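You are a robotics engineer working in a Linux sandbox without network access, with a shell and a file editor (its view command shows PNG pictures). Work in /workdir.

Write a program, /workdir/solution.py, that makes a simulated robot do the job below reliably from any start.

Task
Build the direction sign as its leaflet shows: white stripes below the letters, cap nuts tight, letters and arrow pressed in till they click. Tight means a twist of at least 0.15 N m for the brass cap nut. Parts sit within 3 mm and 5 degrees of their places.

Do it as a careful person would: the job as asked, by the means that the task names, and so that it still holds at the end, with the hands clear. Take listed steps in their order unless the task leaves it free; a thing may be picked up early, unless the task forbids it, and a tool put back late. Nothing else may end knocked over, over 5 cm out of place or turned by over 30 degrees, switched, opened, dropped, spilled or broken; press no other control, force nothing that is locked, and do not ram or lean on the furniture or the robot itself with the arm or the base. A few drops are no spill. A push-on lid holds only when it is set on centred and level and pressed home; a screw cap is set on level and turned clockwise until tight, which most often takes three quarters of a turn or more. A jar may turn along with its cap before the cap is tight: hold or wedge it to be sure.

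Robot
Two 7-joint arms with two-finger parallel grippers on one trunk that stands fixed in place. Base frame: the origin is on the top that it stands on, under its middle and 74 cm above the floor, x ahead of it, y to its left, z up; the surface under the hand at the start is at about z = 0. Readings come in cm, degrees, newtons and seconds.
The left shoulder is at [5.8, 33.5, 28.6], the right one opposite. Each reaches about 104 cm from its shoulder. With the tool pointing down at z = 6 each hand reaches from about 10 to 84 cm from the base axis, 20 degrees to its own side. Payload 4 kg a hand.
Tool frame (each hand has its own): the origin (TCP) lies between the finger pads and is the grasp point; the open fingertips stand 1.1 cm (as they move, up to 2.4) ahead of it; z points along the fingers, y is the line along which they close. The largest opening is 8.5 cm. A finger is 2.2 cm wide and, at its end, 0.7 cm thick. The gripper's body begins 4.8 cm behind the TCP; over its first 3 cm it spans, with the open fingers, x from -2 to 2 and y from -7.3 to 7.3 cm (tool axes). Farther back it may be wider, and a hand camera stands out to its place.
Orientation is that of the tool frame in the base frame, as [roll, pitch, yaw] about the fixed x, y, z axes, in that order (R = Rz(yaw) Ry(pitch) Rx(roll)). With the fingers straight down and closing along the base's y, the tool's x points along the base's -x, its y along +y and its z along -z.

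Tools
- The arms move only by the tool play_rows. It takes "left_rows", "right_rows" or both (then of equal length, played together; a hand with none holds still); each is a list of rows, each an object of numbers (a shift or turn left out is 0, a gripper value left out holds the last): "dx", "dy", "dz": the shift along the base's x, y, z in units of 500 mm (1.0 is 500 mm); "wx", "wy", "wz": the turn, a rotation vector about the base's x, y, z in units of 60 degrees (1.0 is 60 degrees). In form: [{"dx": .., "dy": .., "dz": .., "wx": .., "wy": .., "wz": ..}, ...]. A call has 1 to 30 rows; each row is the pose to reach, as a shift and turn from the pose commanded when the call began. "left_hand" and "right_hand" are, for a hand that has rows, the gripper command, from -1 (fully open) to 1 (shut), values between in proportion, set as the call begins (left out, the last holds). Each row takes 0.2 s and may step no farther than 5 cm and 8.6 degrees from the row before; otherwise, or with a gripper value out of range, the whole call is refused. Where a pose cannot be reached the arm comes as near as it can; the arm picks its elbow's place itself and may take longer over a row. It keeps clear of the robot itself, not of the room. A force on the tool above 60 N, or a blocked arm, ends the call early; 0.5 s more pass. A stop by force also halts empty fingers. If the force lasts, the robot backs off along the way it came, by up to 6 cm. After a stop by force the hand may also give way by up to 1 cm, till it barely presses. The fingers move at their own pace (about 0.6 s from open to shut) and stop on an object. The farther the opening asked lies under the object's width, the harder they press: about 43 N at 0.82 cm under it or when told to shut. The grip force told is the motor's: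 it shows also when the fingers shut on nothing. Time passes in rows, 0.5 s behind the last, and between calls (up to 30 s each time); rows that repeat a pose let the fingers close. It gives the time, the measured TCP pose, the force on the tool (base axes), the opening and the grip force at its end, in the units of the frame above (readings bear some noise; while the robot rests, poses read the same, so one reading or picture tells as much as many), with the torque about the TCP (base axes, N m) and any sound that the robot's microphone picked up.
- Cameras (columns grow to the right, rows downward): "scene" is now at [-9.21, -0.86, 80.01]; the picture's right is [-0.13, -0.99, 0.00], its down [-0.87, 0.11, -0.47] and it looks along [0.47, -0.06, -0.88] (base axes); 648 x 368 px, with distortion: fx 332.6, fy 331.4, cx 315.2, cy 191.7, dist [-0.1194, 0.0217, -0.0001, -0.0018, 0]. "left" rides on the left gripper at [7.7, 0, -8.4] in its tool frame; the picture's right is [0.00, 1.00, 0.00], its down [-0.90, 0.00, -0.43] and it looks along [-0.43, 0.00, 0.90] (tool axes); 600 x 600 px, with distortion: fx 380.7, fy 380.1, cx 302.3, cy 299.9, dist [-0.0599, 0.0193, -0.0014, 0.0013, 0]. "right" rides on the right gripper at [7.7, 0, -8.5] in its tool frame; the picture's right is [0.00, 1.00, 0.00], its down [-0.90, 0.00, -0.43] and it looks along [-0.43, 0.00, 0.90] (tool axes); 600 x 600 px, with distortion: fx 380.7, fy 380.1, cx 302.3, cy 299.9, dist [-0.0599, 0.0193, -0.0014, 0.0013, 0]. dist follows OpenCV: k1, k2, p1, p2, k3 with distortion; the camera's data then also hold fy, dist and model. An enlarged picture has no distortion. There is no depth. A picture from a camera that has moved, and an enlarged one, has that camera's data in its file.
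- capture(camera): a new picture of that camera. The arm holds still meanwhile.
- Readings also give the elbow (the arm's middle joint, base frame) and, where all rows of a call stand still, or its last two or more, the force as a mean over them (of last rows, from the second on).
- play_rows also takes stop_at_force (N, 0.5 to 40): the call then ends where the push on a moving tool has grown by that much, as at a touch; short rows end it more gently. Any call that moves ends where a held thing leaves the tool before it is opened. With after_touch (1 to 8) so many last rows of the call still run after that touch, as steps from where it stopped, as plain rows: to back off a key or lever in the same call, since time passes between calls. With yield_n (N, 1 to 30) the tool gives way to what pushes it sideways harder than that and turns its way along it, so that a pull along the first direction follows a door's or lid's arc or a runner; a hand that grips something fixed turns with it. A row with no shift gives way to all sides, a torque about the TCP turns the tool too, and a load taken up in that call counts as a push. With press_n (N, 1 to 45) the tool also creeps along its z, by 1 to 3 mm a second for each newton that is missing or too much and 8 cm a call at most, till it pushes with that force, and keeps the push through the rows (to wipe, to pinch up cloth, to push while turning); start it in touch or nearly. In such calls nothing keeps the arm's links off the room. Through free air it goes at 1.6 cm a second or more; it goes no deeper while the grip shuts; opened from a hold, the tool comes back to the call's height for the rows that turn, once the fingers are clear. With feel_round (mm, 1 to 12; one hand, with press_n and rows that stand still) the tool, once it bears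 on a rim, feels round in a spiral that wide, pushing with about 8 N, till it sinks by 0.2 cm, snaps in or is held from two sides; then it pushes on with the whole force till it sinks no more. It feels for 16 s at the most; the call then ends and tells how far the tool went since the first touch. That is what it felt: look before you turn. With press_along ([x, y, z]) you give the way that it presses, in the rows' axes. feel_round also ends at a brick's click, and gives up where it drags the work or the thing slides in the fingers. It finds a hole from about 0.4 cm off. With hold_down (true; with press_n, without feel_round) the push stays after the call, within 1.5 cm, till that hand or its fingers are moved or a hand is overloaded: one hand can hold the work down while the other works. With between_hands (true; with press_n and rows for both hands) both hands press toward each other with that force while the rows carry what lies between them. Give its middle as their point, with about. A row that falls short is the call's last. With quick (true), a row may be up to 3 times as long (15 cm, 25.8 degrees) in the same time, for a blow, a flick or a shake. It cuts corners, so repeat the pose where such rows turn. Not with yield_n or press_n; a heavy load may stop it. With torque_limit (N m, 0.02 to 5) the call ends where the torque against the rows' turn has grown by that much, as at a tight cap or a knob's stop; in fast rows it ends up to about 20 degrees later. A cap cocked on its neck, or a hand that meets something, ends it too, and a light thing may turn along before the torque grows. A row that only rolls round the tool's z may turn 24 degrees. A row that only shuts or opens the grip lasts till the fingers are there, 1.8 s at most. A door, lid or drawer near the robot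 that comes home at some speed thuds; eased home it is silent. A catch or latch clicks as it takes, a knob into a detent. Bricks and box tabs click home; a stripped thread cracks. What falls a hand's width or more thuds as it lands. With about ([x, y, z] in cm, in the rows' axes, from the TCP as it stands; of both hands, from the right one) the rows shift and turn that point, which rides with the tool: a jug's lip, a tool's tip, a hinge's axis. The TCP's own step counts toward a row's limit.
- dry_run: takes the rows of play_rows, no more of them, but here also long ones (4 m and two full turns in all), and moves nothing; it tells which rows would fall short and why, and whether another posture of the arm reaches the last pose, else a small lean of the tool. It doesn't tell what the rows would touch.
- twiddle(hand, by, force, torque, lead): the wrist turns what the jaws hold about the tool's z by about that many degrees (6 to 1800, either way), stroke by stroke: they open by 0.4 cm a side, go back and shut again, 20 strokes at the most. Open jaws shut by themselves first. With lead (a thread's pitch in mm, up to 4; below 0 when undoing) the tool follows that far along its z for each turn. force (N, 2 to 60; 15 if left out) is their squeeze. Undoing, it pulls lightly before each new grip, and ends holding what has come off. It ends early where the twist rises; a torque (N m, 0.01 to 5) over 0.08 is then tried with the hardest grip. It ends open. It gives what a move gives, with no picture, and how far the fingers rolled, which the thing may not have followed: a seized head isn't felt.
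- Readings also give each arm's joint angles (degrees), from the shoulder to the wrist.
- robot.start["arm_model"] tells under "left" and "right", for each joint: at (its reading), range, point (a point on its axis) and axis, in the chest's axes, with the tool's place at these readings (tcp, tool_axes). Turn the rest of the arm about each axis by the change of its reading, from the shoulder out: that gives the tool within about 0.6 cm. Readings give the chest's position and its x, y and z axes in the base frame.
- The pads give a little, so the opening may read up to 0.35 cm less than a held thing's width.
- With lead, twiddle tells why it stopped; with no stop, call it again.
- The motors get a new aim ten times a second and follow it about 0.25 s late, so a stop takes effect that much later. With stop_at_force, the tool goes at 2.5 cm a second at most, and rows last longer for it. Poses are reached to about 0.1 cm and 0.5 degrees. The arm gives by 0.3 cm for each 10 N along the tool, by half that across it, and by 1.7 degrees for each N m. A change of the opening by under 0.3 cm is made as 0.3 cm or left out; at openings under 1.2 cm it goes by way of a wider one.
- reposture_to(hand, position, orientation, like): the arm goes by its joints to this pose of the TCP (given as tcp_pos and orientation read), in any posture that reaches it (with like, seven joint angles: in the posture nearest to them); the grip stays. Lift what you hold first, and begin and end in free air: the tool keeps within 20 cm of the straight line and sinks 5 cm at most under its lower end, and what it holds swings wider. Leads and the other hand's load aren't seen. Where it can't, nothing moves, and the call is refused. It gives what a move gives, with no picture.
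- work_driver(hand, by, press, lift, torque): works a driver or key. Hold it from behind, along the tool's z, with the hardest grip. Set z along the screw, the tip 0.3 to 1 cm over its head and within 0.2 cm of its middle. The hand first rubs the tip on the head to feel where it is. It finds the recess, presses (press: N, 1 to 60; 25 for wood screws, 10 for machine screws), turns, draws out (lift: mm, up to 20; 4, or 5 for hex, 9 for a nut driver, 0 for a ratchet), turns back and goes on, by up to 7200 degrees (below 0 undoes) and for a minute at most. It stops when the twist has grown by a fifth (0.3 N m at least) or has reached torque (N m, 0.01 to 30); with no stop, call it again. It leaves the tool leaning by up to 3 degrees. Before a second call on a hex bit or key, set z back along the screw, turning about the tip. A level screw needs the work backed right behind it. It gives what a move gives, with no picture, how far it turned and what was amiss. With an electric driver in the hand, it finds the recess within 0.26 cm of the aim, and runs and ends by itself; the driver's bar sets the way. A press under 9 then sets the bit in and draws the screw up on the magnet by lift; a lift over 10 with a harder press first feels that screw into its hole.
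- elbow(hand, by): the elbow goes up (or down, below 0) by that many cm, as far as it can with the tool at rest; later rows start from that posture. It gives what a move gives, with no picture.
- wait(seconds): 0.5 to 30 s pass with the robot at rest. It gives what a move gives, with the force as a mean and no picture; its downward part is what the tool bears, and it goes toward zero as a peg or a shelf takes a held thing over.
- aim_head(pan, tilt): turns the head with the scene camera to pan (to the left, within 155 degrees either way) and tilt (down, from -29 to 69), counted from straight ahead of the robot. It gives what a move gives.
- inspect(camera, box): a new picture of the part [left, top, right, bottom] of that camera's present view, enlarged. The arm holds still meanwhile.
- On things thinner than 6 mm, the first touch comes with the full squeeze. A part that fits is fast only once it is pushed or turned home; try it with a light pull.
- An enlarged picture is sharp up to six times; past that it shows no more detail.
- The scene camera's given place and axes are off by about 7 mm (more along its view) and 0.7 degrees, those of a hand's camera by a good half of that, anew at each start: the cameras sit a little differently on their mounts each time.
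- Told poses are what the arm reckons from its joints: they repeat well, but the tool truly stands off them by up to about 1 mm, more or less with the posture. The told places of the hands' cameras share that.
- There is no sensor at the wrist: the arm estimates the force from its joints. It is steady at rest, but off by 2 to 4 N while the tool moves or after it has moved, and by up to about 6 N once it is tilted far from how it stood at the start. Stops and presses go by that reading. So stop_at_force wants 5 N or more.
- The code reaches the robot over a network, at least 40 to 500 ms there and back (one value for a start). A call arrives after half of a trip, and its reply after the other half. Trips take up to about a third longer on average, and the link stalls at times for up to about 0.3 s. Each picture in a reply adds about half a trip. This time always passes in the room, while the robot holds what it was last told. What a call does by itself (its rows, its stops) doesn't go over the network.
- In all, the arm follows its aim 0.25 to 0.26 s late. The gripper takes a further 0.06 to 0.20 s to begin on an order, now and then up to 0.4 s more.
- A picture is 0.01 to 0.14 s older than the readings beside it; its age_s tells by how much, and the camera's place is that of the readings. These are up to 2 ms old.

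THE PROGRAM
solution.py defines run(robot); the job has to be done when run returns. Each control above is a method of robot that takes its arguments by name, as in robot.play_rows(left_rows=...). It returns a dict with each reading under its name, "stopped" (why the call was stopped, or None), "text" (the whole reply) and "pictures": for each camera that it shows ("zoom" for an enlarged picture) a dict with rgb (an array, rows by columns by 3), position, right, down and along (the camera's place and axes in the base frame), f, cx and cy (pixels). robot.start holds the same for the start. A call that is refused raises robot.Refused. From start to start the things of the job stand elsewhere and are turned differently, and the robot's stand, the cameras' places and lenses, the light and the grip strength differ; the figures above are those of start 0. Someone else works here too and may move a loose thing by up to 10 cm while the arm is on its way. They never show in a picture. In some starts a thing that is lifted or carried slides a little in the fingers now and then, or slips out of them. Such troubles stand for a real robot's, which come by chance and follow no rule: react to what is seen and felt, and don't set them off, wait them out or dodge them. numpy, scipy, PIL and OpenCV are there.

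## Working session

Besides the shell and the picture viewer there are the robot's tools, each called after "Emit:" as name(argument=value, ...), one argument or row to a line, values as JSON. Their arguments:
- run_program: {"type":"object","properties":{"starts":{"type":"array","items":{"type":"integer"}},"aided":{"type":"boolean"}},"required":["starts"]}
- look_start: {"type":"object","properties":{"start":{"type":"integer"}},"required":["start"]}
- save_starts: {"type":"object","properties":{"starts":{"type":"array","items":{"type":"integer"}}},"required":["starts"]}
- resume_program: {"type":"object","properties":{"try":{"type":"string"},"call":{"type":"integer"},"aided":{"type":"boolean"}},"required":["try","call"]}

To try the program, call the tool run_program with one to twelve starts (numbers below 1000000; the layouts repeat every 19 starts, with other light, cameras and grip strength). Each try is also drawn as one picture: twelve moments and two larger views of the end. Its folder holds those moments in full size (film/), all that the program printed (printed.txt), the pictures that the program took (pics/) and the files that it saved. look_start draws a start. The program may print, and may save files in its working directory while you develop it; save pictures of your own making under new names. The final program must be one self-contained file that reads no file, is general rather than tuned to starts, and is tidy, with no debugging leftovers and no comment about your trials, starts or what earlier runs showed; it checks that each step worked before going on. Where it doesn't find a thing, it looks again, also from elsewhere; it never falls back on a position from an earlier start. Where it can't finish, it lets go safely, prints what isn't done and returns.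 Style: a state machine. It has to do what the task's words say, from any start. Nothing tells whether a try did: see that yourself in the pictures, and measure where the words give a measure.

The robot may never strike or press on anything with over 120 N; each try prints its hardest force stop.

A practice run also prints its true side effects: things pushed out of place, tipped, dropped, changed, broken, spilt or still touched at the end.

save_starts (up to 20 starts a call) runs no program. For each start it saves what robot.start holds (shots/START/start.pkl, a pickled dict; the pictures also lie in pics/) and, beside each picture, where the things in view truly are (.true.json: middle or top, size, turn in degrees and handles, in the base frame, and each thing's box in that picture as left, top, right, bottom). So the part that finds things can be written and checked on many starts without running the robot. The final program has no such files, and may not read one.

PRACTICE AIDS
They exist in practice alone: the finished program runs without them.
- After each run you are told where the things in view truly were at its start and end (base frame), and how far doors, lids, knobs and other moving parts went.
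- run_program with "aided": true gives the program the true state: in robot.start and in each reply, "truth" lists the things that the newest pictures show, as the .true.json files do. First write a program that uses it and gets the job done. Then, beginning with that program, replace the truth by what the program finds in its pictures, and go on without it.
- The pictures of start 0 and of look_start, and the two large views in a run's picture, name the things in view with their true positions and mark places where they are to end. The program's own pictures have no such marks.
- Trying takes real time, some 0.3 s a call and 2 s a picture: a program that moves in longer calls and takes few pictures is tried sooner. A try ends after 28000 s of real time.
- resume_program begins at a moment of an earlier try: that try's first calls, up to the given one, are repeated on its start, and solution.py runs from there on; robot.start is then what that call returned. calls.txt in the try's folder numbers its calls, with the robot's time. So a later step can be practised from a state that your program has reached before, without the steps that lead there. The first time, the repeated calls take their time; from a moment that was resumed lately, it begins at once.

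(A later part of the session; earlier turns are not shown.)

```bash
cd /workdir && cat src/55_grasps.py src/50_bench.py
```

```text
# ---------------------------------------------------------------- choosing a grasp

FINGER_PLAY = 0.8           # the fingers open this much wider than the part
FINGER_MARGIN = 0.12        # and keep this far from other things
HOVER = 4.0                 # the hand comes in from this far
MOST_TILT = 51.0
FIRST_STROKE = 135          # a nut is turned by so much before it is let go for the first time
DETOUR = 3.0                # what it costs to put a part down on the way
SWEEP = 7.0                 # a part that cannot be taken where it lies is pushed so far
DEPTHS = np.arange(-2.5, 0.95, 0.05)
OFFSETS = np.arange(-2, 3) * 0.275
# Middle, width, direction and cost of the pinches; the dear ones hold a letter by its corners.
LETTER_PINCHES = {
    "E": [((0, 0), 4.2, 0, 0), ((0, 1.2), 3.0, 90, 1), ((0, -1.2), 3.0, 90, 1)],
    "X": [((0, 0), 4.2, 0, 0), ((0, 2.0), 3.4, 90, 3), ((0, -2.0), 3.4, 90, 3)],
    "T": [((0, 0), 4.2, 0, 0), ((0, -0.5), 0.9, 90, 1), ((0, 1.65), 3.2, 90, 1.5)],
    "W": [((0, 0), 4.2, 0, 0), ((0, 2.0), 5.2, 90, 3)],
    "C": [((0.3, 0), 4.2, 0, 0), ((0, 1.25), 3.2, 90, 2), ((0, -1.25), 3.2, 90, 2)],
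    "arrow": [((-1.2, 0), 1.2, 0, 0), ((0, 0), 5.2, 90, 2), ((0.3, 0), 3.8, 0, 3)]}


class Pinch:
    """Two opposite faces of a part that the fingers can hold, from the given angles round their normal."""

    def __init__(self, shape, origin, width, angles, rotation=np.eye(4), offsets=(0,), cost=0.0, margin=FINGER_MARGIN):
        self.frame = shift(*origin) @ rotation @ spin(y=180)
        self.width, self.angles, self.offsets, self.cost, self.margin = width, angles, offsets, cost, margin
        x, z = (values.ravel() for values in np.meshgrid(np.arange(-2.45, 2.5, 0.1), np.arange(-1.45, 1.5, 0.1)))
        self.faces = [np.c_[x, z][shape.gap(apply(self.frame, np.c_[x, np.full(len(x), side * (width / 2 - 0.08)), z])) < 0.01]
                      for side in (-1, 1)]
        self.best = self.area(0, 0, DEPTHS[-1])

    def area(self, angle, offset, depth):
        """How much of the smaller face the pads cover."""
        cosine, sine = math.cos(math.radians(angle)), math.sin(math.radians(angle))
        return min(np.sum((np.abs(x * cosine - z * sine - offset) < FINGER_WIDTH / 2) & (x * sine + z * cosine < depth))
                   for x, z in (face.T for face in self.faces))

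    def depths(self, frame, angle, gap):
        """For each of the offsets, how far past the faces' middle the fingertips may go."""
        x = np.unique(np.add.outer(self.offsets, np.linspace(-0.5, 0.5, 9) * FINGER_WIDTH).round(3))
        outer = FINGER_PLAY / 2 + FINGER_THICKNESS + 0.25 * np.maximum(-DEPTHS, 0)
        y = np.array([-1, 1])[:, None, None] * (self.width / 2 + np.array([0, 0.5, 1])[:, None] * outer)
        points = np.stack(np.broadcast_arrays(x[:, None, None], y.reshape(6, -1), DEPTHS), axis=-1)
        blocked = (gap(apply(frame @ self.frame @ spin(y=angle), points)) < self.margin).any(axis=1)
        limits = np.where(blocked.any(axis=1), DEPTHS[blocked.argmax(axis=1)] - 0.05, DEPTHS[-1])
        return {offset: limits[np.abs(x - offset) < FINGER_WIDTH / 2 + 0.01].min() for offset in self.offsets}


class Grasp:
    def __init__(self, pinch, angle, offset, depth, flipped):
        self.pinch, self.angle, self.offset, self.depth, self.flipped = pinch, angle, offset, depth, flipped
        self.width = pinch.width
        self.tool = (pinch.frame @ spin(y=angle) @ shift(x=offset, z=depth - finger_reach(pinch.width))
                     @ spin(z=180 * flipped))
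        self.quality = min(1.0, pinch.area(angle, offset, depth) / pinch.best)


def pinches_of(kind):
    shape = SHAPES[kind]
    slight, any_way = (0, 12, -12, 24, -24), (0, 15, -15, 30, -30, 45, -45, 90, -90, 135, -135, 180)
    steep = (62, -62) + any_way[5:]
    if kind == "barrel":
        return [Pinch(shape, (0, 0, 0.9), 1.88, any_way[:7], offsets=OFFSETS)]
    if kind == "nut":
        return [Pinch(shape, (0, 0, 0.6), NUT_WIDTH, any_way, offsets=OFFSETS)]
    if kind == "I":
        return [Pinch(shape, (0, 0, 0.6), 4.2, any_way + (40, -40, 50, -50), offsets=np.arange(-4, 5) * 0.1375, margin=0.0),
                Pinch(shape, (0, 0, 0.6), 1.2, slight + steep, spin(z=90), cost=1.0),
                Pinch(shape, (0, 0, 0.6), 1.2, (0, 180), spin(y=90) @ spin(z=90), cost=1.0)]
    if kind in LETTERS:
        return [Pinch(shape, (*middle, 0.6), width, slight + steep, spin(z=yaw), cost=cost)
                for middle, width, yaw, cost in LETTER_PINCHES[kind]]
    return [Pinch(shape, (along, 0, 0.3), 5.8, slight, cost=abs(along) / 3) for along in (0, 3, -3, 6, -6)]


PINCHES = {kind: pinches_of(kind) for kind in (*LETTERS, *ROW_ACROSS, *ROUND)}


class Transfer:
    """One hand takes a part from one pose to another; the poses are the ones that the grasp refers to."""

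    def __init__(self, hand, grasp, start, goal, cost):
        self.hand, self.grasp, self.start, self.goal, self.cost = hand, grasp, start, goal, cost


class Planner:
    """Finds transfers for a part. What it works out for one pose is kept for the next search."""

    def __init__(self, body, bench, part, hidden):
        self.body, self.bench, self.part = body, bench, part
        self.hidden = hidden        # points of the table that no picture has shown
        self.known = {}

    def gap(self, points):
        return self.bench.gap(points, self.part)

    def remembered(self, key, work_out):
            self.known[key] = work_out()

    def hand_fits(self, hand, tool, opening, roll):
        """The arm's posture at a tool pose and its cost, if the hand is clear of the things there
        and can roll on by so much."""
        if self.body.arms[hand].span(tool) is None:
            return None, math.inf
        spheres = hand_spheres(opening)
        gaps = self.gap(apply(tool, spheres[:, :3])) - spheres[:, 3]
        if gaps.min() < 0.2:
            return None, math.inf
        poses = [tool @ shift(z=-HOVER), shift(z=HOVER + 2) @ tool] + [tool @ spin(z=angle) for angle in range(0, roll + 1, 27)]
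        posture, cost = self.body.reach(hand, poses, opening=opening)
        return posture, cost + max(0.0, 1.5 - gaps.min())

    def options(self, frames, pinch, angle):
        """The poses in which a pinch can be had from an angle, with the tool's tilt and the depths."""
        found = []
        for frame in frames:
            tilt = angle_between((frame @ pinch.frame @ spin(y=angle))[:3, 2], -UP)
            if tilt < MOST_TILT:
                key = (frame.round(3).tobytes(), id(pinch), angle)
                found.append((frame, tilt, self.remembered(key, lambda: pinch.depths(frame, angle, self.gap)), key))
        return found

    def transfer(self, starts, goals, straight=False, leeway=0.0, limit=math.inf, least=0.25):
        """The best transfer between any of the poses that costs less than the limit. The fingers may
        go so much leeway deeper than there is room for at the goal."""
        best = None
        ways = [(pinch.cost + abs(angle) / 60, pinch, angle) for pinch in PINCHES[self.part.kind]
                for angle in pinch.angles if not (straight and angle)]
        for base, pinch, angle in sorted(ways, key=lambda way: way[0]):
            if base >= limit:
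                break
            picks = self.options(starts, pinch, angle)
            places = self.options(goals, pinch, angle) if any(pinch.area(angle, *depth) >= least * pinch.best for pick in picks for depth in pick[2].items()) else []
            pairs = []
            for pick in picks:
                for place in places:
                    depths = [(offset, round(min(pick[2][offset], place[2][offset] + leeway), 2)) for offset in pinch.offsets]
                    grasps = [self.remembered((id(pinch), angle, *depth), lambda: [Grasp(pinch, angle, *depth, flipped) for flipped in (0, 1)])
                              for depth in depths if not (straight and depth[0])]
                    both = max(grasps, key=lambda pair: pair[0].quality - 0.1 * abs(pair[0].offset))
                    if both[0].quality >= least:
                        cost = base + 6 * (1 - both[0].quality) ** 2 + (pick[1] + place[1]) / 40
                        pairs += [(cost, grasp, pick, place) for grasp in both]
            for cost, grasp, pick, place in sorted(pairs, key=lambda pair: pair[0]):
                if cost >= limit:
                    break
                for hand in HANDS:
                    ends = []
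                    for (frame, _, _, key), roll in ((pick, 0), (place, FIRST_STROKE * straight)):
                        ends.append(self.remembered((hand, grasp.flipped, key), lambda: self.hand_fits(
                            hand, frame @ grasp.tool, grasp.width + FINGER_PLAY, roll)))
                        if ends[-1][0] is None:
                            break
                    else:
                        total = cost + ends[0][1] + ends[1][1] + np.abs(ends[0][0] - ends[1][0]).max() / 300
                        if total < limit:
                            best, limit = Transfer(hand, grasp, pick[0], place[0], total), total
        return best

    def resting_poses(self, spot, rests):
        """For each way to put the part down at a spot, the poses that a grasp may refer to."""
        for rest in rests:
            for yaw in range(0, 360, 30) if self.part.kind not in ROUND or abs(rest[2, 2]) < 0.5 else (0,):
                frame = pose(spot) @ spin(z=yaw) @ rest
                if self.gap(apply(shift(z=0.3) @ frame, self.part.shape.edges[:, :3])).min() > 0.25:
                    yield equivalents(self.part.kind, frame)

    def free_spots(self):
        """Places on the table with room round them, the ones that both hands reach best first."""
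        x, y = (values.ravel() for values in np.meshgrid(np.arange(14, 58, 2.0), np.arange(-50, 51, 2.0)))
        spots = np.c_[x, y, np.zeros(len(x))]
        ring = np.pad(circle(1, corners=12), ((0, 0), (0, 1)))
        radius = min(self.part.shape.radius, 3.2) + 1.8
        round_about = spots[:, None] + np.concatenate([ring * radius, ring * radius / 2, [(0, 0, 0)]]) + (0, 0, 0.7)
        free = (self.gap(round_about).min(axis=1) > 0.69) & (self.body.room.gap(spots + (0, 0, 12)) > 6)
        free &= self.body.room.on_table(spots, 8)
        free &= (np.linalg.norm(spots[:, None, :2] - self.hidden[:, :2], axis=2) > 3).all(axis=1)
        awkward = sum(np.abs(np.linalg.norm(spots[:, :2] - arm.shoulder[:2], axis=1) - 45) ** 2 for arm in self.body.arms.values())
        chosen = []
        for spot in spots[free][np.argsort(awkward[free])]:
            if all(np.linalg.norm(spot - other) > 7 for other in chosen):
                chosen.append(spot)
        return chosen[:14]

    def by_way_of_table(self, starts, goals, straight, leeway, limit):
        """The first of two transfers that get the part to its goal by way of a spot on the table."""
        best, rest = None, resting(self.part.shape, (1, 0, 0) if self.part.kind == "I" else -UP)
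        for spot in self.free_spots():
            for between in self.resting_poses(spot, [rest]):
                second = self.transfer(between, goals, straight, leeway, limit)
                first = second and self.transfer(starts, between, limit=limit - second.cost, least=0.15)
                if first:
                    best, limit = first, first.cost + second.cost
                    best.cost = limit
            if best:
                break
        return best

    def turn_up(self, starts):
        """A transfer to the table that brings a part that has fallen over nearer to upright: to a stable pose,
        else to one from which it topples the right way."""
        usual, leaning, rare = LYING[self.part.kind]
        toppling = [resting(self.part.shape, (*side, -0.09)) for side in circle(1, corners=4)]
        tilt = angle_between(starts[0][:3, 2], UP)
        for rests, spot in itertools.product((usual[:1] + rare, leaning + toppling), self.free_spots()[:3]):
            rests = [rest for rest in rests if 45 < tilt - angle_between(rest[:3, 2], UP) < 100]
            best = self.transfer(starts, sum(self.resting_poses(spot, rests), []), least=0.15)
            if best:
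                return best
        return None

    def sweep(self):
        """A hand and the poses through which its shut fingers push the part toward the open table.
        A letter that stands on edge is pushed over onto its pins."""
        part, spots = self.part, np.array(self.free_spots() or [(35, 0, 0)])
        points = apply(part.frame, part.shape.edges[:, :3])
        on_edge = part.kind in LETTERS and part.kind != "I" and abs(part.frame[2, 2]) < 0.5
        level = points[:, 2].min() + (0.6 * np.ptp(points[:, 2]) if on_edge else 0.4)
        finger = np.concatenate([prism.edges[:, :3] for prism in SHAPES["finger"].prisms[:2]])
        tips = np.concatenate([finger, finger * (1, -1, 1)]) + (0, 0, finger_reach(0))
        spheres, options = hand_spheres(0), []
        for way in np.pad(circle(1, corners=16), ((0, 0), (0, 1))):
            if self.gap(points + 0.3 * UP + np.linspace(1, SWEEP, 7)[:, None, None] * way).min() > 0.1:
                left = np.linalg.norm(spots - part.middle - SWEEP * way, axis=1).min() + 60 * on_edge * (way @ part.frame[:3, 2])
                options += [(left + 2 * lean.any() + (yaw % 180 == 0), way, lean, math.degrees(math.atan2(way[1], way[0])) + yaw)
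                            for lean in np.r_[[(0, 0)], circle(22, corners=8)] for yaw in range(0, 360, 90)]
        for _, way, lean, yaw in sorted(options, key=lambda option: option[0]):
            tool = spin(*lean) @ pointing_down((0, 0, 0), yaw)
            tool = pose(part.middle * (1, 1, 0) - tool[:3, 2] * (1, 1, 0) * finger_reach(0)) @ tool
            tool = shift(z=level - apply(tool, tips)[:, 2].min()) @ tool
            backs = np.arange(0, part.shape.radius + 4, 0.2)
            gaps = part.shape.gap(apply(inverse(part.frame), apply(tool, tips) - backs[:, None, None] * way)).min(axis=1)
            back = backs[gaps < 0.4].max(initial=0) + 0.2
            path = [pose(way * (along - back)) @ tool for along in np.linspace(0, SWEEP + 0.6, 6)]
            path = [path[0] @ shift(z=-HOVER)] + path
            if all(self.gap(apply(step, tips)).min() > 0.15 and (self.gap(apply(step, spheres[:, :3])) - spheres[:, 3]).min() > 0.2 for step in path):
                cost, hand = min((self.body.reach(hand, path, opening=0)[1], hand) for hand in HANDS)
                if cost < math.inf:
                    return hand, path
        raise Trouble(f"the {part.kind} can be neither taken nor pushed from where it lies")

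    def plan(self, goals, straight=False, leeway=0.0):
        """The next transfer, or None if the part cannot be taken as it lies, and whether it ends at one of the goals."""
        kind = self.part.kind
        starts = equivalents(kind, self.part.frame)
        if kind in KIT and kind not in ("barrel", "I") and self.part.frame[2, 2] < 0.5:
            return self.turn_up(starts), False
        goals = [frame for goal in goals for frame in equivalents(kind, goal)]
        direct = self.transfer(starts, goals, straight, leeway)
        if direct is None and self.transfer(starts, starts, least=0.3) is None:
            return None, False
        if direct is None or direct.cost > DETOUR + 3:
            detour = self.by_way_of_table(starts, goals, straight, leeway, direct.cost - DETOUR if direct else math.inf)
            if detour:
                return detour, False
        if direct is None:
            raise Trouble(f"there is no way to take the {kind} to its place")
        return direct, True

# ---------------------------------------------------------------- what lies on the table

ROUND = ("barrel", "nut")
KIT = {"barrel": 4, "nut": 4, **dict.fromkeys(LETTERS, 1)}
ORDER = ("barrel", "green", "blue", "nut", "I", "E", "X", "T", "W", "C", "arrow")
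SLAT_LEVEL = PLATE_TOP + BARREL_HEIGHT


def seats(kind):
    """Where parts of this kind belong, relative to the plate."""
    if kind in ROUND:
        return [shift(*stud, PLATE_TOP if kind == "barrel" else SLAT_LEVEL + SLAT_THICKNESS) for stud in STUDS]
    if kind in ROW_ACROSS:
        return [shift(0, ROW_ACROSS[kind], SLAT_LEVEL)]
    colour, place = LETTERS[kind][:2]
    return [seats(colour)[0] @ shift(place, 0, SLAT_THICKNESS)]


def entry_depth(kind):
    """How far above its seat a part meets its studs or holes."""
    return PIN_LENGTH if kind in LETTERS else STUD_TOP - seats(kind)[0][2, 3]


def release_height(kind):
    """How far above its seat a part is let go."""
    return 0.4 if kind == "I" else 0.15 if kind in LETTERS else 0.0


def in_place(kind, off):
    """Whether a part that is so far off its seat is on its studs or in its holes."""
    return np.linalg.norm(off[:2, 3]) < 0.25 and -0.4 < off[2, 3] < (0.85 if kind == "nut" else 0.5) and angle_between(off[:3, 2], UP) < 6


class Part:
    def __init__(self, kind, frame, worth=1.0):
        self.kind, self.shape, self.frame = kind, SHAPES[kind], frame
        self.worth = worth      # how well the picture matched
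        self.failures = 0

    @property
    def middle(self):
        return apply(self.frame, self.shape.middle)


def equivalents(kind, frame):
    """The poses in which a part of this kind looks the same as in the given one."""
    if kind in ("X", "I"):
        return [frame, frame @ spin(z=180)]
    if kind not in ROUND:
        return [frame]
    axis = frame[:3, 2]
    level = unit(np.cross(UP, axis)) if abs(axis[2]) < 0.98 else unit(np.cross(axis, (1, 0, 0)))
    frame = pose(frame[:3, 3], np.c_[np.cross(level, axis), level, axis])
    frames = [frame @ spin(z=angle) for angle in range(0, 360, 30)]
    if kind == "barrel":
        frames += [other @ shift(z=BARREL_HEIGHT) @ spin(y=180) for other in frames]
    return frames


def turned_over(kind, frame):
    """The pose in which a letter or nut has the same outline, but the other side up."""
    middle = pose(SHAPES[kind].middle)
    return frame @ middle @ (spin(x=180) if kind in ("E", "C", "arrow") else spin(y=180)) @ inverse(middle)


def resting(shape, down):
    """The pose on the table, over the origin, in which a direction of the shape points down."""
    axis = np.cross(down, -UP) if abs(down[2]) < 0.9999 else np.array([0, 1.0, 0])
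    frame = spin(*unit(axis) * angle_between(down, -UP)) @ shift(*-shape.middle)
    return shift(z=-apply(frame, shape.corners)[:, 2].min()) @ frame


def lying_poses(kind):
    """The ways that a part can lie: the usual, the leaning and the rare ones."""
    shape = SHAPES[kind]
    if kind in ROUND:
        return [resting(shape, -UP)], [], [resting(shape, down) for down in ((1, 0, 0), UP)[:1 + (kind == "nut")]]
    hull, weight = ConvexHull(shape.corners).equations, shape.filling.mean(axis=0)
    downs = [-UP]
    for plane in hull:
        foot = weight - (plane[:3] @ weight + plane[3]) * plane[:3]
        if (hull[:, :3] @ foot + hull[:, 3]).max() < 0.005 and all(angle_between(plane[:3], down) > 8 for down in downs):
            downs.append(plane[:3])
    usual = [abs(down[0]) > 0.9 if kind == "I" else down[2] < -0.9 for down in downs]
    upright = np.array([1.0, 0, 0]) if kind == "I" else -UP
    leaning = [turn(upright * lean) @ turn((0, 27, 0)) @ upright for lean in range(0, 360, 45)]
    return ([resting(shape, down) for down, often in zip(downs, usual) if often], [resting(shape, down) for down in leaning],
            [resting(shape, down) for down, often in zip(downs, usual) if not often])


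LYING = {kind: lying_poses(kind) for kind in KIT}


class Bench:
    """The things on the table, as far as they have been seen."""

    def __init__(self):
        self.fixtures = []      # the wooden board and the slats' rests
        self.plate = None
        self.loose = []
        self.built = []         # the parts on the plate; their frames are relative to it

    def fitted(self):
        """The built parts where they now are."""
        return [Part(part.kind, self.plate.frame @ part.frame) for part in self.built]

    def studs(self):
        return [Part("stud", self.plate.frame @ shift(*stud)) for stud in STUDS] if self.plate else []

    def sign(self):
        """Shapes and poses of the plate and of what is built on it."""
        return [(part.shape, part.frame) for part in [self.plate] + self.fitted()] if self.plate else []

    def whole_sign(self):
        """The plate and what is built on it as one shape."""
        return Shape(*self.plate.shape.prisms, *(part.shape.prisms[0].moved(part.frame[:3, 3]) for part in self.built))

    def of_kind(self, kind):
        return [part for part in self.loose if part.kind == kind]

    def free_seats(self, kind):
        taken = [part.middle for part in self.built if part.kind == kind]
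        return [seat for seat in seats(kind) if all(np.linalg.norm(seat[:3, 3] - middle) > 3 for middle in taken)]

    def seat_of(self, part):
        """The free seat that a loose part is in, or None."""
        for seat in self.free_seats(part.kind):
            for frame in equivalents(part.kind, part.frame):
                off = inverse(self.plate.frame @ seat) @ frame
                if in_place(part.kind, off) and abs(heading(off)) < 20:
                    return seat
        return None

    def to_do(self):
        return [kind for kind in ORDER if self.free_seats(kind)]

    def wanted(self):
        """The kinds of small parts that are not built in yet, with their numbers."""
        left = {kind: count - sum(part.kind == kind for part in self.built) for kind, count in KIT.items()}
        return {kind: count for kind, count in left.items() if count}

    def things(self, without=None):
        return [(part.shape, part.frame) for part in self.fixtures + self.loose if part is not without] + self.sign()

    def gap(self, points, without=None, matters=3.0):
        """Distance of points from the table and the things on it, right as far as it matters."""
        gaps = points[..., 2].copy()
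        middle = points.reshape(-1, 3).mean(axis=0)
        spread = np.linalg.norm(points - middle, axis=-1).max()
        for shape, frame in self.things(without):
            back = inverse(frame)
            if box_gap(apply(back, middle), shape.low, shape.high) < spread + matters:
                gaps = np.minimum(gaps, shape.gap(apply(back, points)))
        return gaps
```

```bash
cd /workdir && cat src/75_watching.py src/62_small.py
```

```text
# ---------------------------------------------------------------- looking at the work

IN_SEAT = (0.06, 0.06, 0.005, 0.02, 0.02, 0.2)         # the play of a part in its seat


class Watcher:
    """Finds single parts and the sign exactly, with the hand cameras."""

    def __init__(self, eyes):
        self.eyes, self.body, self.bench = eyes, eyes.body, eyes.bench

    def view_from_above(self, point, away, hand, yaw):
        """Brings a camera over a point, that of the given hand if it can; returns the hand."""
        for hand in (hand, HANDS[hand == "left"]):
            if self.eyes.hand_view(hand, point, away, yaw + np.array([0, 30, -30, 60, -60, 90, -90, 135, -135, 180]), (20, 5, 35, -15)):
                return hand
        raise Trouble("no camera gets a view of the place")

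    def find_again(self, part, hand, yaw):
        """Looks at a loose part and its neighbours anew; returns the part, or None, and the picture."""
        self.bench.loose = [other for other in self.bench.loose if other is not part]
        slat = part.kind in ROW_ACROSS
        for away, radius, round_by in ((42, 32, 0), (46, 32, 60)) if slat else ((24, 9, 0), (36, 17, 45)):
            hand = self.view_from_above(part.middle, away, hand, yaw + round_by)
            picture = self.body.view_of(hand, part.middle, radius)
            if slat:
                self.eyes.set_slats(picture, part.middle[:2] - radius, part.middle[:2] + radius)
            else:
                self.eyes.update(picture, part.middle, radius, expected=part)
            found = [other for other in self.bench.of_kind(part.kind) if np.linalg.norm(other.middle - part.middle) < radius]
            if found:
                again = min(found, key=lambda other: np.linalg.norm(other.middle - part.middle))
                again.failures = part.failures
                return again, picture
        return None, None

    def refine(self, hand, part, frame, earlier):
        """The pose of a loose part from an earlier picture and a new one, or None if it has moved."""
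        shape, cover = part.shape, self.bench.things(part)
        pictures = [earlier, self.body.view_of(hand, part.middle, shape.radius + 1.2)]
        freedom = (0.5, 0.5, 0.2, 1, 1, 0.1) if part.kind in ROUND else (0.5, 0.5, 0.1, 0.3, 0.3, 2)
        stable, over = [], []
        if part.kind in LETTERS:
            freedom, stable = (0.5, 0.5, 0.3, 8, 8, 8), stable_near(part.kind, frame)
        if part.kind in (*LETTERS, "nut"):
            over = [place for way in stable_near(part.kind, turned_over(part.kind, frame))
                    for place in resting_places(part, way, earlier.eye, self.bench)]
        stable, over = ([fit_lying(shape, guess, pictures, COARSE_TO_FINE, cover, 0.3)[0] for guess in ways] for ways in (stable, over))
        ways = stable + over + [fit(shape, guess, pictures, freedom, COARSE_TO_FINE[1:], cover)[0] for guess in [frame] + stable]
        merits = np.array([merit(shape, way, pictures, cover) for way in ways])
        merits[:len(stable)] += 0.08 * np.abs(merits[:len(stable)])
        found = ways[merits.argmax()]
        shares = [support(shape, found, [picture], cover, reach) for picture, reach in zip(pictures, (0.1, 0.03))]
        DEBUG("refined", part.kind, apply(found, shape.middle), twist_between(frame, found).round(2), np.round(shares, 2), merits.round(), len(stable), len(over), "tilt", round(angle_between(found[:3, 2], UP)))
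        DEBUG_PIC("refine", pictures[1], [(shape, found)], cover)
        return found if min(shares) > 0.45 else None

    def in_hand(self, hand, part, held, picture):
        """How a part lies in the fingers, in the tool frame, or None. It may have slid or swung between them."""
        tool, shape = self.body.tool(hand), part.shape
        pinched = np.abs(held[1, :3]) > 0.7
        freedom = np.r_[np.where(pinched, 0.05, 0.5), np.where(pinched, 6, 0.5)]
        found, share = fit(shape, tool @ held, [picture], freedom, COARSE_TO_FINE[2:])
        if share < 0.8 or distance(found, tool @ held) > 0.05:
            best = merit(shape, found, [picture])
            best += 0.08 * abs(best)
            pivot = shift(z=finger_reach(self.body.opening(hand)) - 0.5)
            for x, z, angle in itertools.product((0, -0.45, 0.45), (0, 0.35, 0.7, -0.35), (0, -12, 12)):
                guess = tool @ shift(x, 0, z) @ pivot @ spin(y=angle) @ inverse(pivot) @ held
                other = fit(shape, guess, [picture], freedom, COARSE_TO_FINE[1:])
                worth = merit(shape, other[0], [picture])
                if worth > best:
                    (found, share), best = other, worth
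        DEBUG("in hand", part.kind, twist_between(tool @ held, found).round(3), round(share, 2), "opening", self.body.opening(hand))
        DEBUG_PIC("hand", picture, [(shape, found)])
        return inverse(tool) @ found if share > 0.5 else None

    def locate_sign(self, pictures, reaches=COARSE_TO_FINE):
        """Fits the plate with what is built on it to the pictures; tells whether they bear that out."""
        bench, sign = self.bench, self.bench.whole_sign()
        cover = [(part.shape, part.frame) for part in bench.fixtures + bench.loose]
        guess = shift(*bench.plate.frame[:2, 3]) @ spin(z=heading(bench.plate.frame))
        frame, share = fit(sign, guess, pictures, LEVEL, reaches, cover)
        firm = firm_support(sign, frame, pictures, cover)
        DEBUG("plate", frame[:3, 3], round(heading(frame), 2), twist_between(bench.plate.frame, frame).round(3), round(share, 2), round(firm, 2))
        DEBUG_PIC("plate", pictures[-1], [(sign, frame)], cover)
        if firm > 0.35:
            bench.plate.frame = frame
        return firm > 0.35

    def find_sign(self, hand):
        """Finds the sign from above; if it has been moved, from the head first. Returns the hand that looked."""
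        for _ in range(2):
            hand = self.view_from_above(self.bench.plate.middle, 34, hand, yaw_of(self.body.tool(hand)))
            picture = self.body.picture(hand)
            if self.locate_sign([picture], (0.8, 0.6, 0.4) + COARSE_TO_FINE):
                return hand, picture
            self.eyes.find_plate()
        raise Trouble("the sign does not look as it should")

    def locate_seat(self, kind, seat, pictures):
        """The pose of a seat, from the stud or the slat that forms it."""
        goal = self.bench.plate.frame @ seat
        if kind in ROW_ACROSS:
            return goal
        name, base = ("stud", shift(*seat[:2, 3])) if kind in ROUND else (LETTERS[kind][0], seats(LETTERS[kind][0])[0])
        cover = [(part.shape, part.frame) for part in self.bench.fitted() if part.kind != name]
        guess = self.bench.plate.frame @ base
        found, share = fit(SHAPES[name], guess, pictures, IN_SEAT, COARSE_TO_FINE[3:], cover)
        DEBUG("seat", name, twist_between(guess, found).round(3), round(share, 2))
        DEBUG_PIC("seat", pictures[-1], [(SHAPES[name], found)], cover)
        return found @ inverse(guess) @ goal

    def seated(self, hand, kind, seat):
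        """How high a part stands above its seat, or None if the hand camera does not show it in place."""
        bench, shape = self.bench, SHAPES[kind]
        frame = bench.plate.frame @ seat
        picture = self.body.view_of(hand, apply(frame, shape.middle), shape.radius + 3)
        sign, cover = bench.whole_sign(), [(shape, frame), (shape, frame @ shift(z=0.5))]
        plate, share = fit(sign, bench.plate.frame, [picture], (0.2, 0.2, 0.005, 0.01, 0.01, 0.2), cover=cover)
        if share > 0.35:
            bench.plate.frame = plate
        frame = bench.plate.frame @ seat
        tilt, cover = 3 if kind in LETTERS else 0.3, [(sign, bench.plate.frame)]
        fits = [fit(shape, frame @ shift(z=height), [picture], (0.03, 0.03, 0.5, tilt, tilt, 0.5), COARSE_TO_FINE[1:], cover)
                for height in (0, 0.3, 0.6)]
        found, share = max(fits, key=lambda way: merit(shape, way[0], [picture], cover))
        off = inverse(frame) @ found
        DEBUG("seated", kind, twist_between(frame, found).round(3), round(share, 2), bench.plate.frame[:3, 3], round(heading(bench.plate.frame), 2))
        DEBUG_PIC("seated", picture, [(shape, found), (sign, bench.plate.frame)], cover)
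        return off[2, 3] if share > 0.5 and in_place(kind, off) else None

    def shows_built(self, picture, part):
        """Whether a picture of the whole sign bears out a part that has been built in."""
        frame = self.bench.plate.frame @ part.frame
        cover = [(other.shape, other.frame) for other in self.bench.fitted() if distance(other.frame, frame) > 0.1]
        found, share = fit(part.shape, frame, [picture], (0.05, 0.05, 0.02, 0.3, 0.3, 0.5), COARSE_TO_FINE[2:], cover)
        DEBUG("review", part.kind, twist_between(frame, found).round(2), round(share, 2))
        return share > 0.5 and distance(found, frame) < 0.25

# ---------------------------------------------------------------- finding the small parts

def resting_places(part, frame, eye, bench):
    """The poses along the line of sight in which a part rests on the table, on a thing or with its pins in a thing."""
    ray = unit(apply(frame, part.shape.middle) - eye)
    points = apply(frame, part.shape.edges[:, :3])
    steps = -points[:, 2].min() / ray[2] - np.arange(0, 7, 0.1)
    gaps = bench.gap(points + steps[:, None, None] * ray, part, 0.5)
    rests = [steps[0]] * bool(gaps[0].min() > -0.45)
    upright = part.kind in LETTERS and frame[2, 2] > 0.99
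    for bearing in (gaps, gaps[:, :len(part.shape.prisms[0].edges)])[:1 + upright]:
        touching = np.flatnonzero(bearing[:-1].min(axis=1) < 0)
        if len(touching) and (touching[-1] > 3 or not rests):
            rests.append(steps[touching[-1]] - 0.05)
    return [pose(ray * step) @ frame for step in rests]


def stable_near(kind, frame):
    """The stable poses, with the middle in the same place, that a part's pose is not far from."""
    middle, poses = apply(frame, SHAPES[kind].middle), []
    for way in LYING[kind][0] + LYING[kind][2]:
        up = frame[:3, :3] @ way[2, :3]
        if angle_between(up, UP) < 35:
            poses.append(pose(middle) @ spin(*unit(np.cross(up, UP)) * angle_between(up, UP)) @ pose(-middle) @ frame)
    return poses


class Spotter:
    """Looks for small parts in one picture."""

    def __init__(self, picture, bench, room, low, high):
        self.picture, self.bench = picture, bench
        self.plan = plan = Plan(picture, low, high, 1.0, 8)
        self.open = plan.visible & room.on_table(plan.cells, -2)
        outside = plan.refined(picture.inside(picture.project(plan.coarse), 4)) < 0.6
        self.border = cv2.dilate(outside.astype(np.uint8), np.ones((7, 7)), borderValue=1) > 0
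        table = table_cells(plan, room)
        if table.sum() < 200:
            self.open[:] = False
            table = ~self.open
        colours = plan.unlike(table)
        dark = ~plan.clear_of([(part.shape, part.frame) for part in bench.loose if part.kind in ROW_ACROSS] + bench.sign()[:1], 0.3)
        white = likeness("white", *colours) * np.where(dark, ramp(colours[2], -0.35, -0.1), 1)
        brass = cv2.morphologyEx(likeness("nut", *colours), cv2.MORPH_CLOSE, np.ones((9, 9)))
        self.evidence = {"white": white.astype(np.float32), "brass": brass.astype(np.float32)}
        for part in bench.loose + bench.fitted() + bench.studs():
            if part.kind in ROW_ACROSS:
                self.explain(SHAPES["stripe"], part.frame)
            else:
                self.explain(part.shape, part.frame)

    def outline(self, shape, frame):
        """The cells that a part covers, as a small mask and the place of its corner."""
        pixels = np.round(self.plan.pixels(apply(frame, shape.skin))).astype(int)
        corner = pixels.min(axis=0) - 1
        mask = np.zeros(pixels.max(axis=0)[::-1] - corner[::-1] + 2, np.uint8)
        mask[pixels[:, 1] - corner[1], pixels[:, 0] - corner[0]] = 1
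        return cv2.morphologyEx(mask, cv2.MORPH_CLOSE, np.ones((3, 3)), borderValue=0), corner

    def cells(self, shape, frame):
        mask, corner = self.outline(shape, frame)
        return cv2.warpAffine(mask, np.float32([(1, 0, corner[0]), (0, 1, corner[1])]), self.open.shape[::-1])

    def explain(self, shape, frame):
        covered = cv2.dilate(self.cells(shape, frame), np.ones((7, 7))) > 0
        for evidence in self.evidence.values():
            evidence[covered] = np.minimum(evidence[covered], 0.45)

    def blobs(self):
        """Middles and colours of the patches that nothing explains and that show as a whole, the largest first."""
        found = []
        for colour, evidence in self.evidence.items():
            mask = cv2.morphologyEx((evidence > 0.5).astype(np.uint8), cv2.MORPH_OPEN, np.ones((4, 4)))
            count, labels, stats, middles = cv2.connectedComponentsWithStats(mask)
            for k in range(1, count):
                area = stats[k, cv2.CC_STAT_AREA] / self.plan.scale ** 2
                if 1.2 < area < 70 and self.open[labels == k].mean() > 0.6 and not self.border[labels == k].any():
                    found.append((area, colour, stats[k, :4], self.plan.places(middles[k])))
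        return sorted(found, key=lambda blob: -blob[0])

    def guesses(self, kinds, colour, box, middle, rarity):
        """Poses whose outlines match a patch, the best first."""
        left, top = np.maximum(box[:2] - 14, 0)
        window = 2 * self.evidence[colour][top:box[1] + box[3] + 14, left:box[0] + box[2] + 14] - 1
        window = cv2.copyMakeBorder(window, *[24] * 4, cv2.BORDER_CONSTANT, value=-1)
        found = []
        for kind in kinds:
            for way in LYING[kind][rarity]:
                for yaw in (0,) if kind in ROUND and not rarity else range(0, 360, 12):
                    frame = pose(middle * (1, 1, 0)) @ spin(z=yaw) @ way
                    mask, corner = self.outline(SHAPES[kind], frame)
                    if mask.shape[0] <= window.shape[0] and mask.shape[1] <= window.shape[1]:
                        _, score, _, pixel = cv2.minMaxLoc(cv2.matchTemplate(window, mask.astype(np.float32), cv2.TM_CCORR))
                        moved = (np.array(pixel) + (left - 24, top - 24) - corner) / self.plan.scale
                        found.append((score, kind, shift(*moved) @ frame))
        chosen = []
        for score, kind, frame in sorted(found, key=lambda guess: -guess[0]):
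            alike = [other for name, other in chosen if name == kind]
            if len(alike) < 3 and not any(np.linalg.norm(twist_between(other, same)[3:]) < 30
                                          for other in alike for same in equivalents(kind, frame)):
                chosen.append((kind, frame))
                if len(chosen) == 5:
                    break
        return chosen

    def judged(self, kind, frame, patch, leaning, weight):
        """A part fitted to the picture; its worth tells how well it explains a patch, from 0 to 1."""
        part, (area, colour) = Part(kind, frame, 0.0), patch[:2]
        reaches, eye = (0.2, 0.13, 0.08, 0.05, 0.03), self.picture.eye
        fits = [fit(part.shape, guess, [self.picture], (1, 1, 0.3, 15, 15, 30), reaches) if leaning
                else fit_lying(part.shape, guess, [self.picture], reaches) for guess in resting_places(part, frame, eye, self.bench)]
        frame, edges = max(fits, key=lambda way: way[1] - 0.03 * apply(way[0], part.shape.middle)[2], default=(frame, 0))
        part.frame = min(resting_places(part, frame, eye, self.bench), key=lambda place: distance(place, frame), default=frame)
        filled = self.evidence[colour][(self.cells(part.shape, frame) > 0) & self.open]
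        full = min(1.0, filled.sum() / max(len(filled), 1) / (0.9 if kind in LETTERS else 0.7))
        DEBUG("   judge", kind, part.middle.round(1), round(heading(frame)), round(angle_between(frame[:3, 2], UP)), round(edges, 2), round(full, 2), np.sum(filled > .5) / 64, level=3)
        share = min(1.0, np.sum(filled > 0.5) / self.plan.scale ** 2 / area)
        points = apply(part.frame, part.shape.edges[:, :3])
        if leaning and share > 0.8 and not (self.bench.gap(points, part) < np.minimum(points[:, 2] - 0.01, 0.4)).any():
            weight *= 0.8       # there is nothing to lean on
        if edges > (0.3 if kind == "barrel" else 0.45) and full > 0.6:
            part.worth = weight * edges * full ** 2 * share
        return part

    def identify(self, kinds, patch, expected):
        """The part that explains a patch best, or None. Rarer ways to lie are tried only if the usual ones fit badly."""
        tried, best = [], None
        if expected and expected.kind in kinds and np.linalg.norm(expected.middle - patch[3]) < 2:
            tried.append(self.judged(expected.kind, expected.frame, patch, False, 0.95))
        for rarity, weight in enumerate((1, 0.9, 0.7)):
            for kind, frame in self.guesses(kinds, *patch[1:], rarity):
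                tried.append(self.judged(kind, frame, patch, rarity == 1, weight))
                if tried[-1].worth > 0.85:
                    return tried[-1]
            best = max(tried, key=lambda part: part.worth, default=None)
            if best and best.kind in LETTERS and rarity < 2:
                tried += [self.judged(best.kind, frame, patch, False, weight) for frame in stable_near(best.kind, best.frame)]
                tried.append(self.judged(best.kind, best.frame, patch, True, 0.9))
                best = max(tried, key=lambda part: part.worth)
            if best and best.worth > 0.55:
                break
        return best if best and best.worth > 0.22 else None

    def parts(self, kinds, expected=None):
        """The parts of these kinds that the picture shows, apart from the ones explained before."""
        found, hopeless = [], []
        while True:
            blobs = [blob for blob in self.blobs() if not any(np.array_equal(blob[2], box) for box in hopeless)]
            if not blobs:
                return found
            _, colour, box, _ = blobs[0]
            DEBUG("  blob", colour, blobs[0][3].round(1), round(blobs[0][0], 1), level=2)
            best = self.identify([kind for kind in kinds if (kind == "nut") == (colour == "brass")], blobs[0], expected)
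            DEBUG("  ->", best and (best.kind, round(best.worth, 2)), level=2)
            if best:
                found.append(best)
                self.explain(best.shape, best.frame)
            else:
                hopeless.append(box)
```

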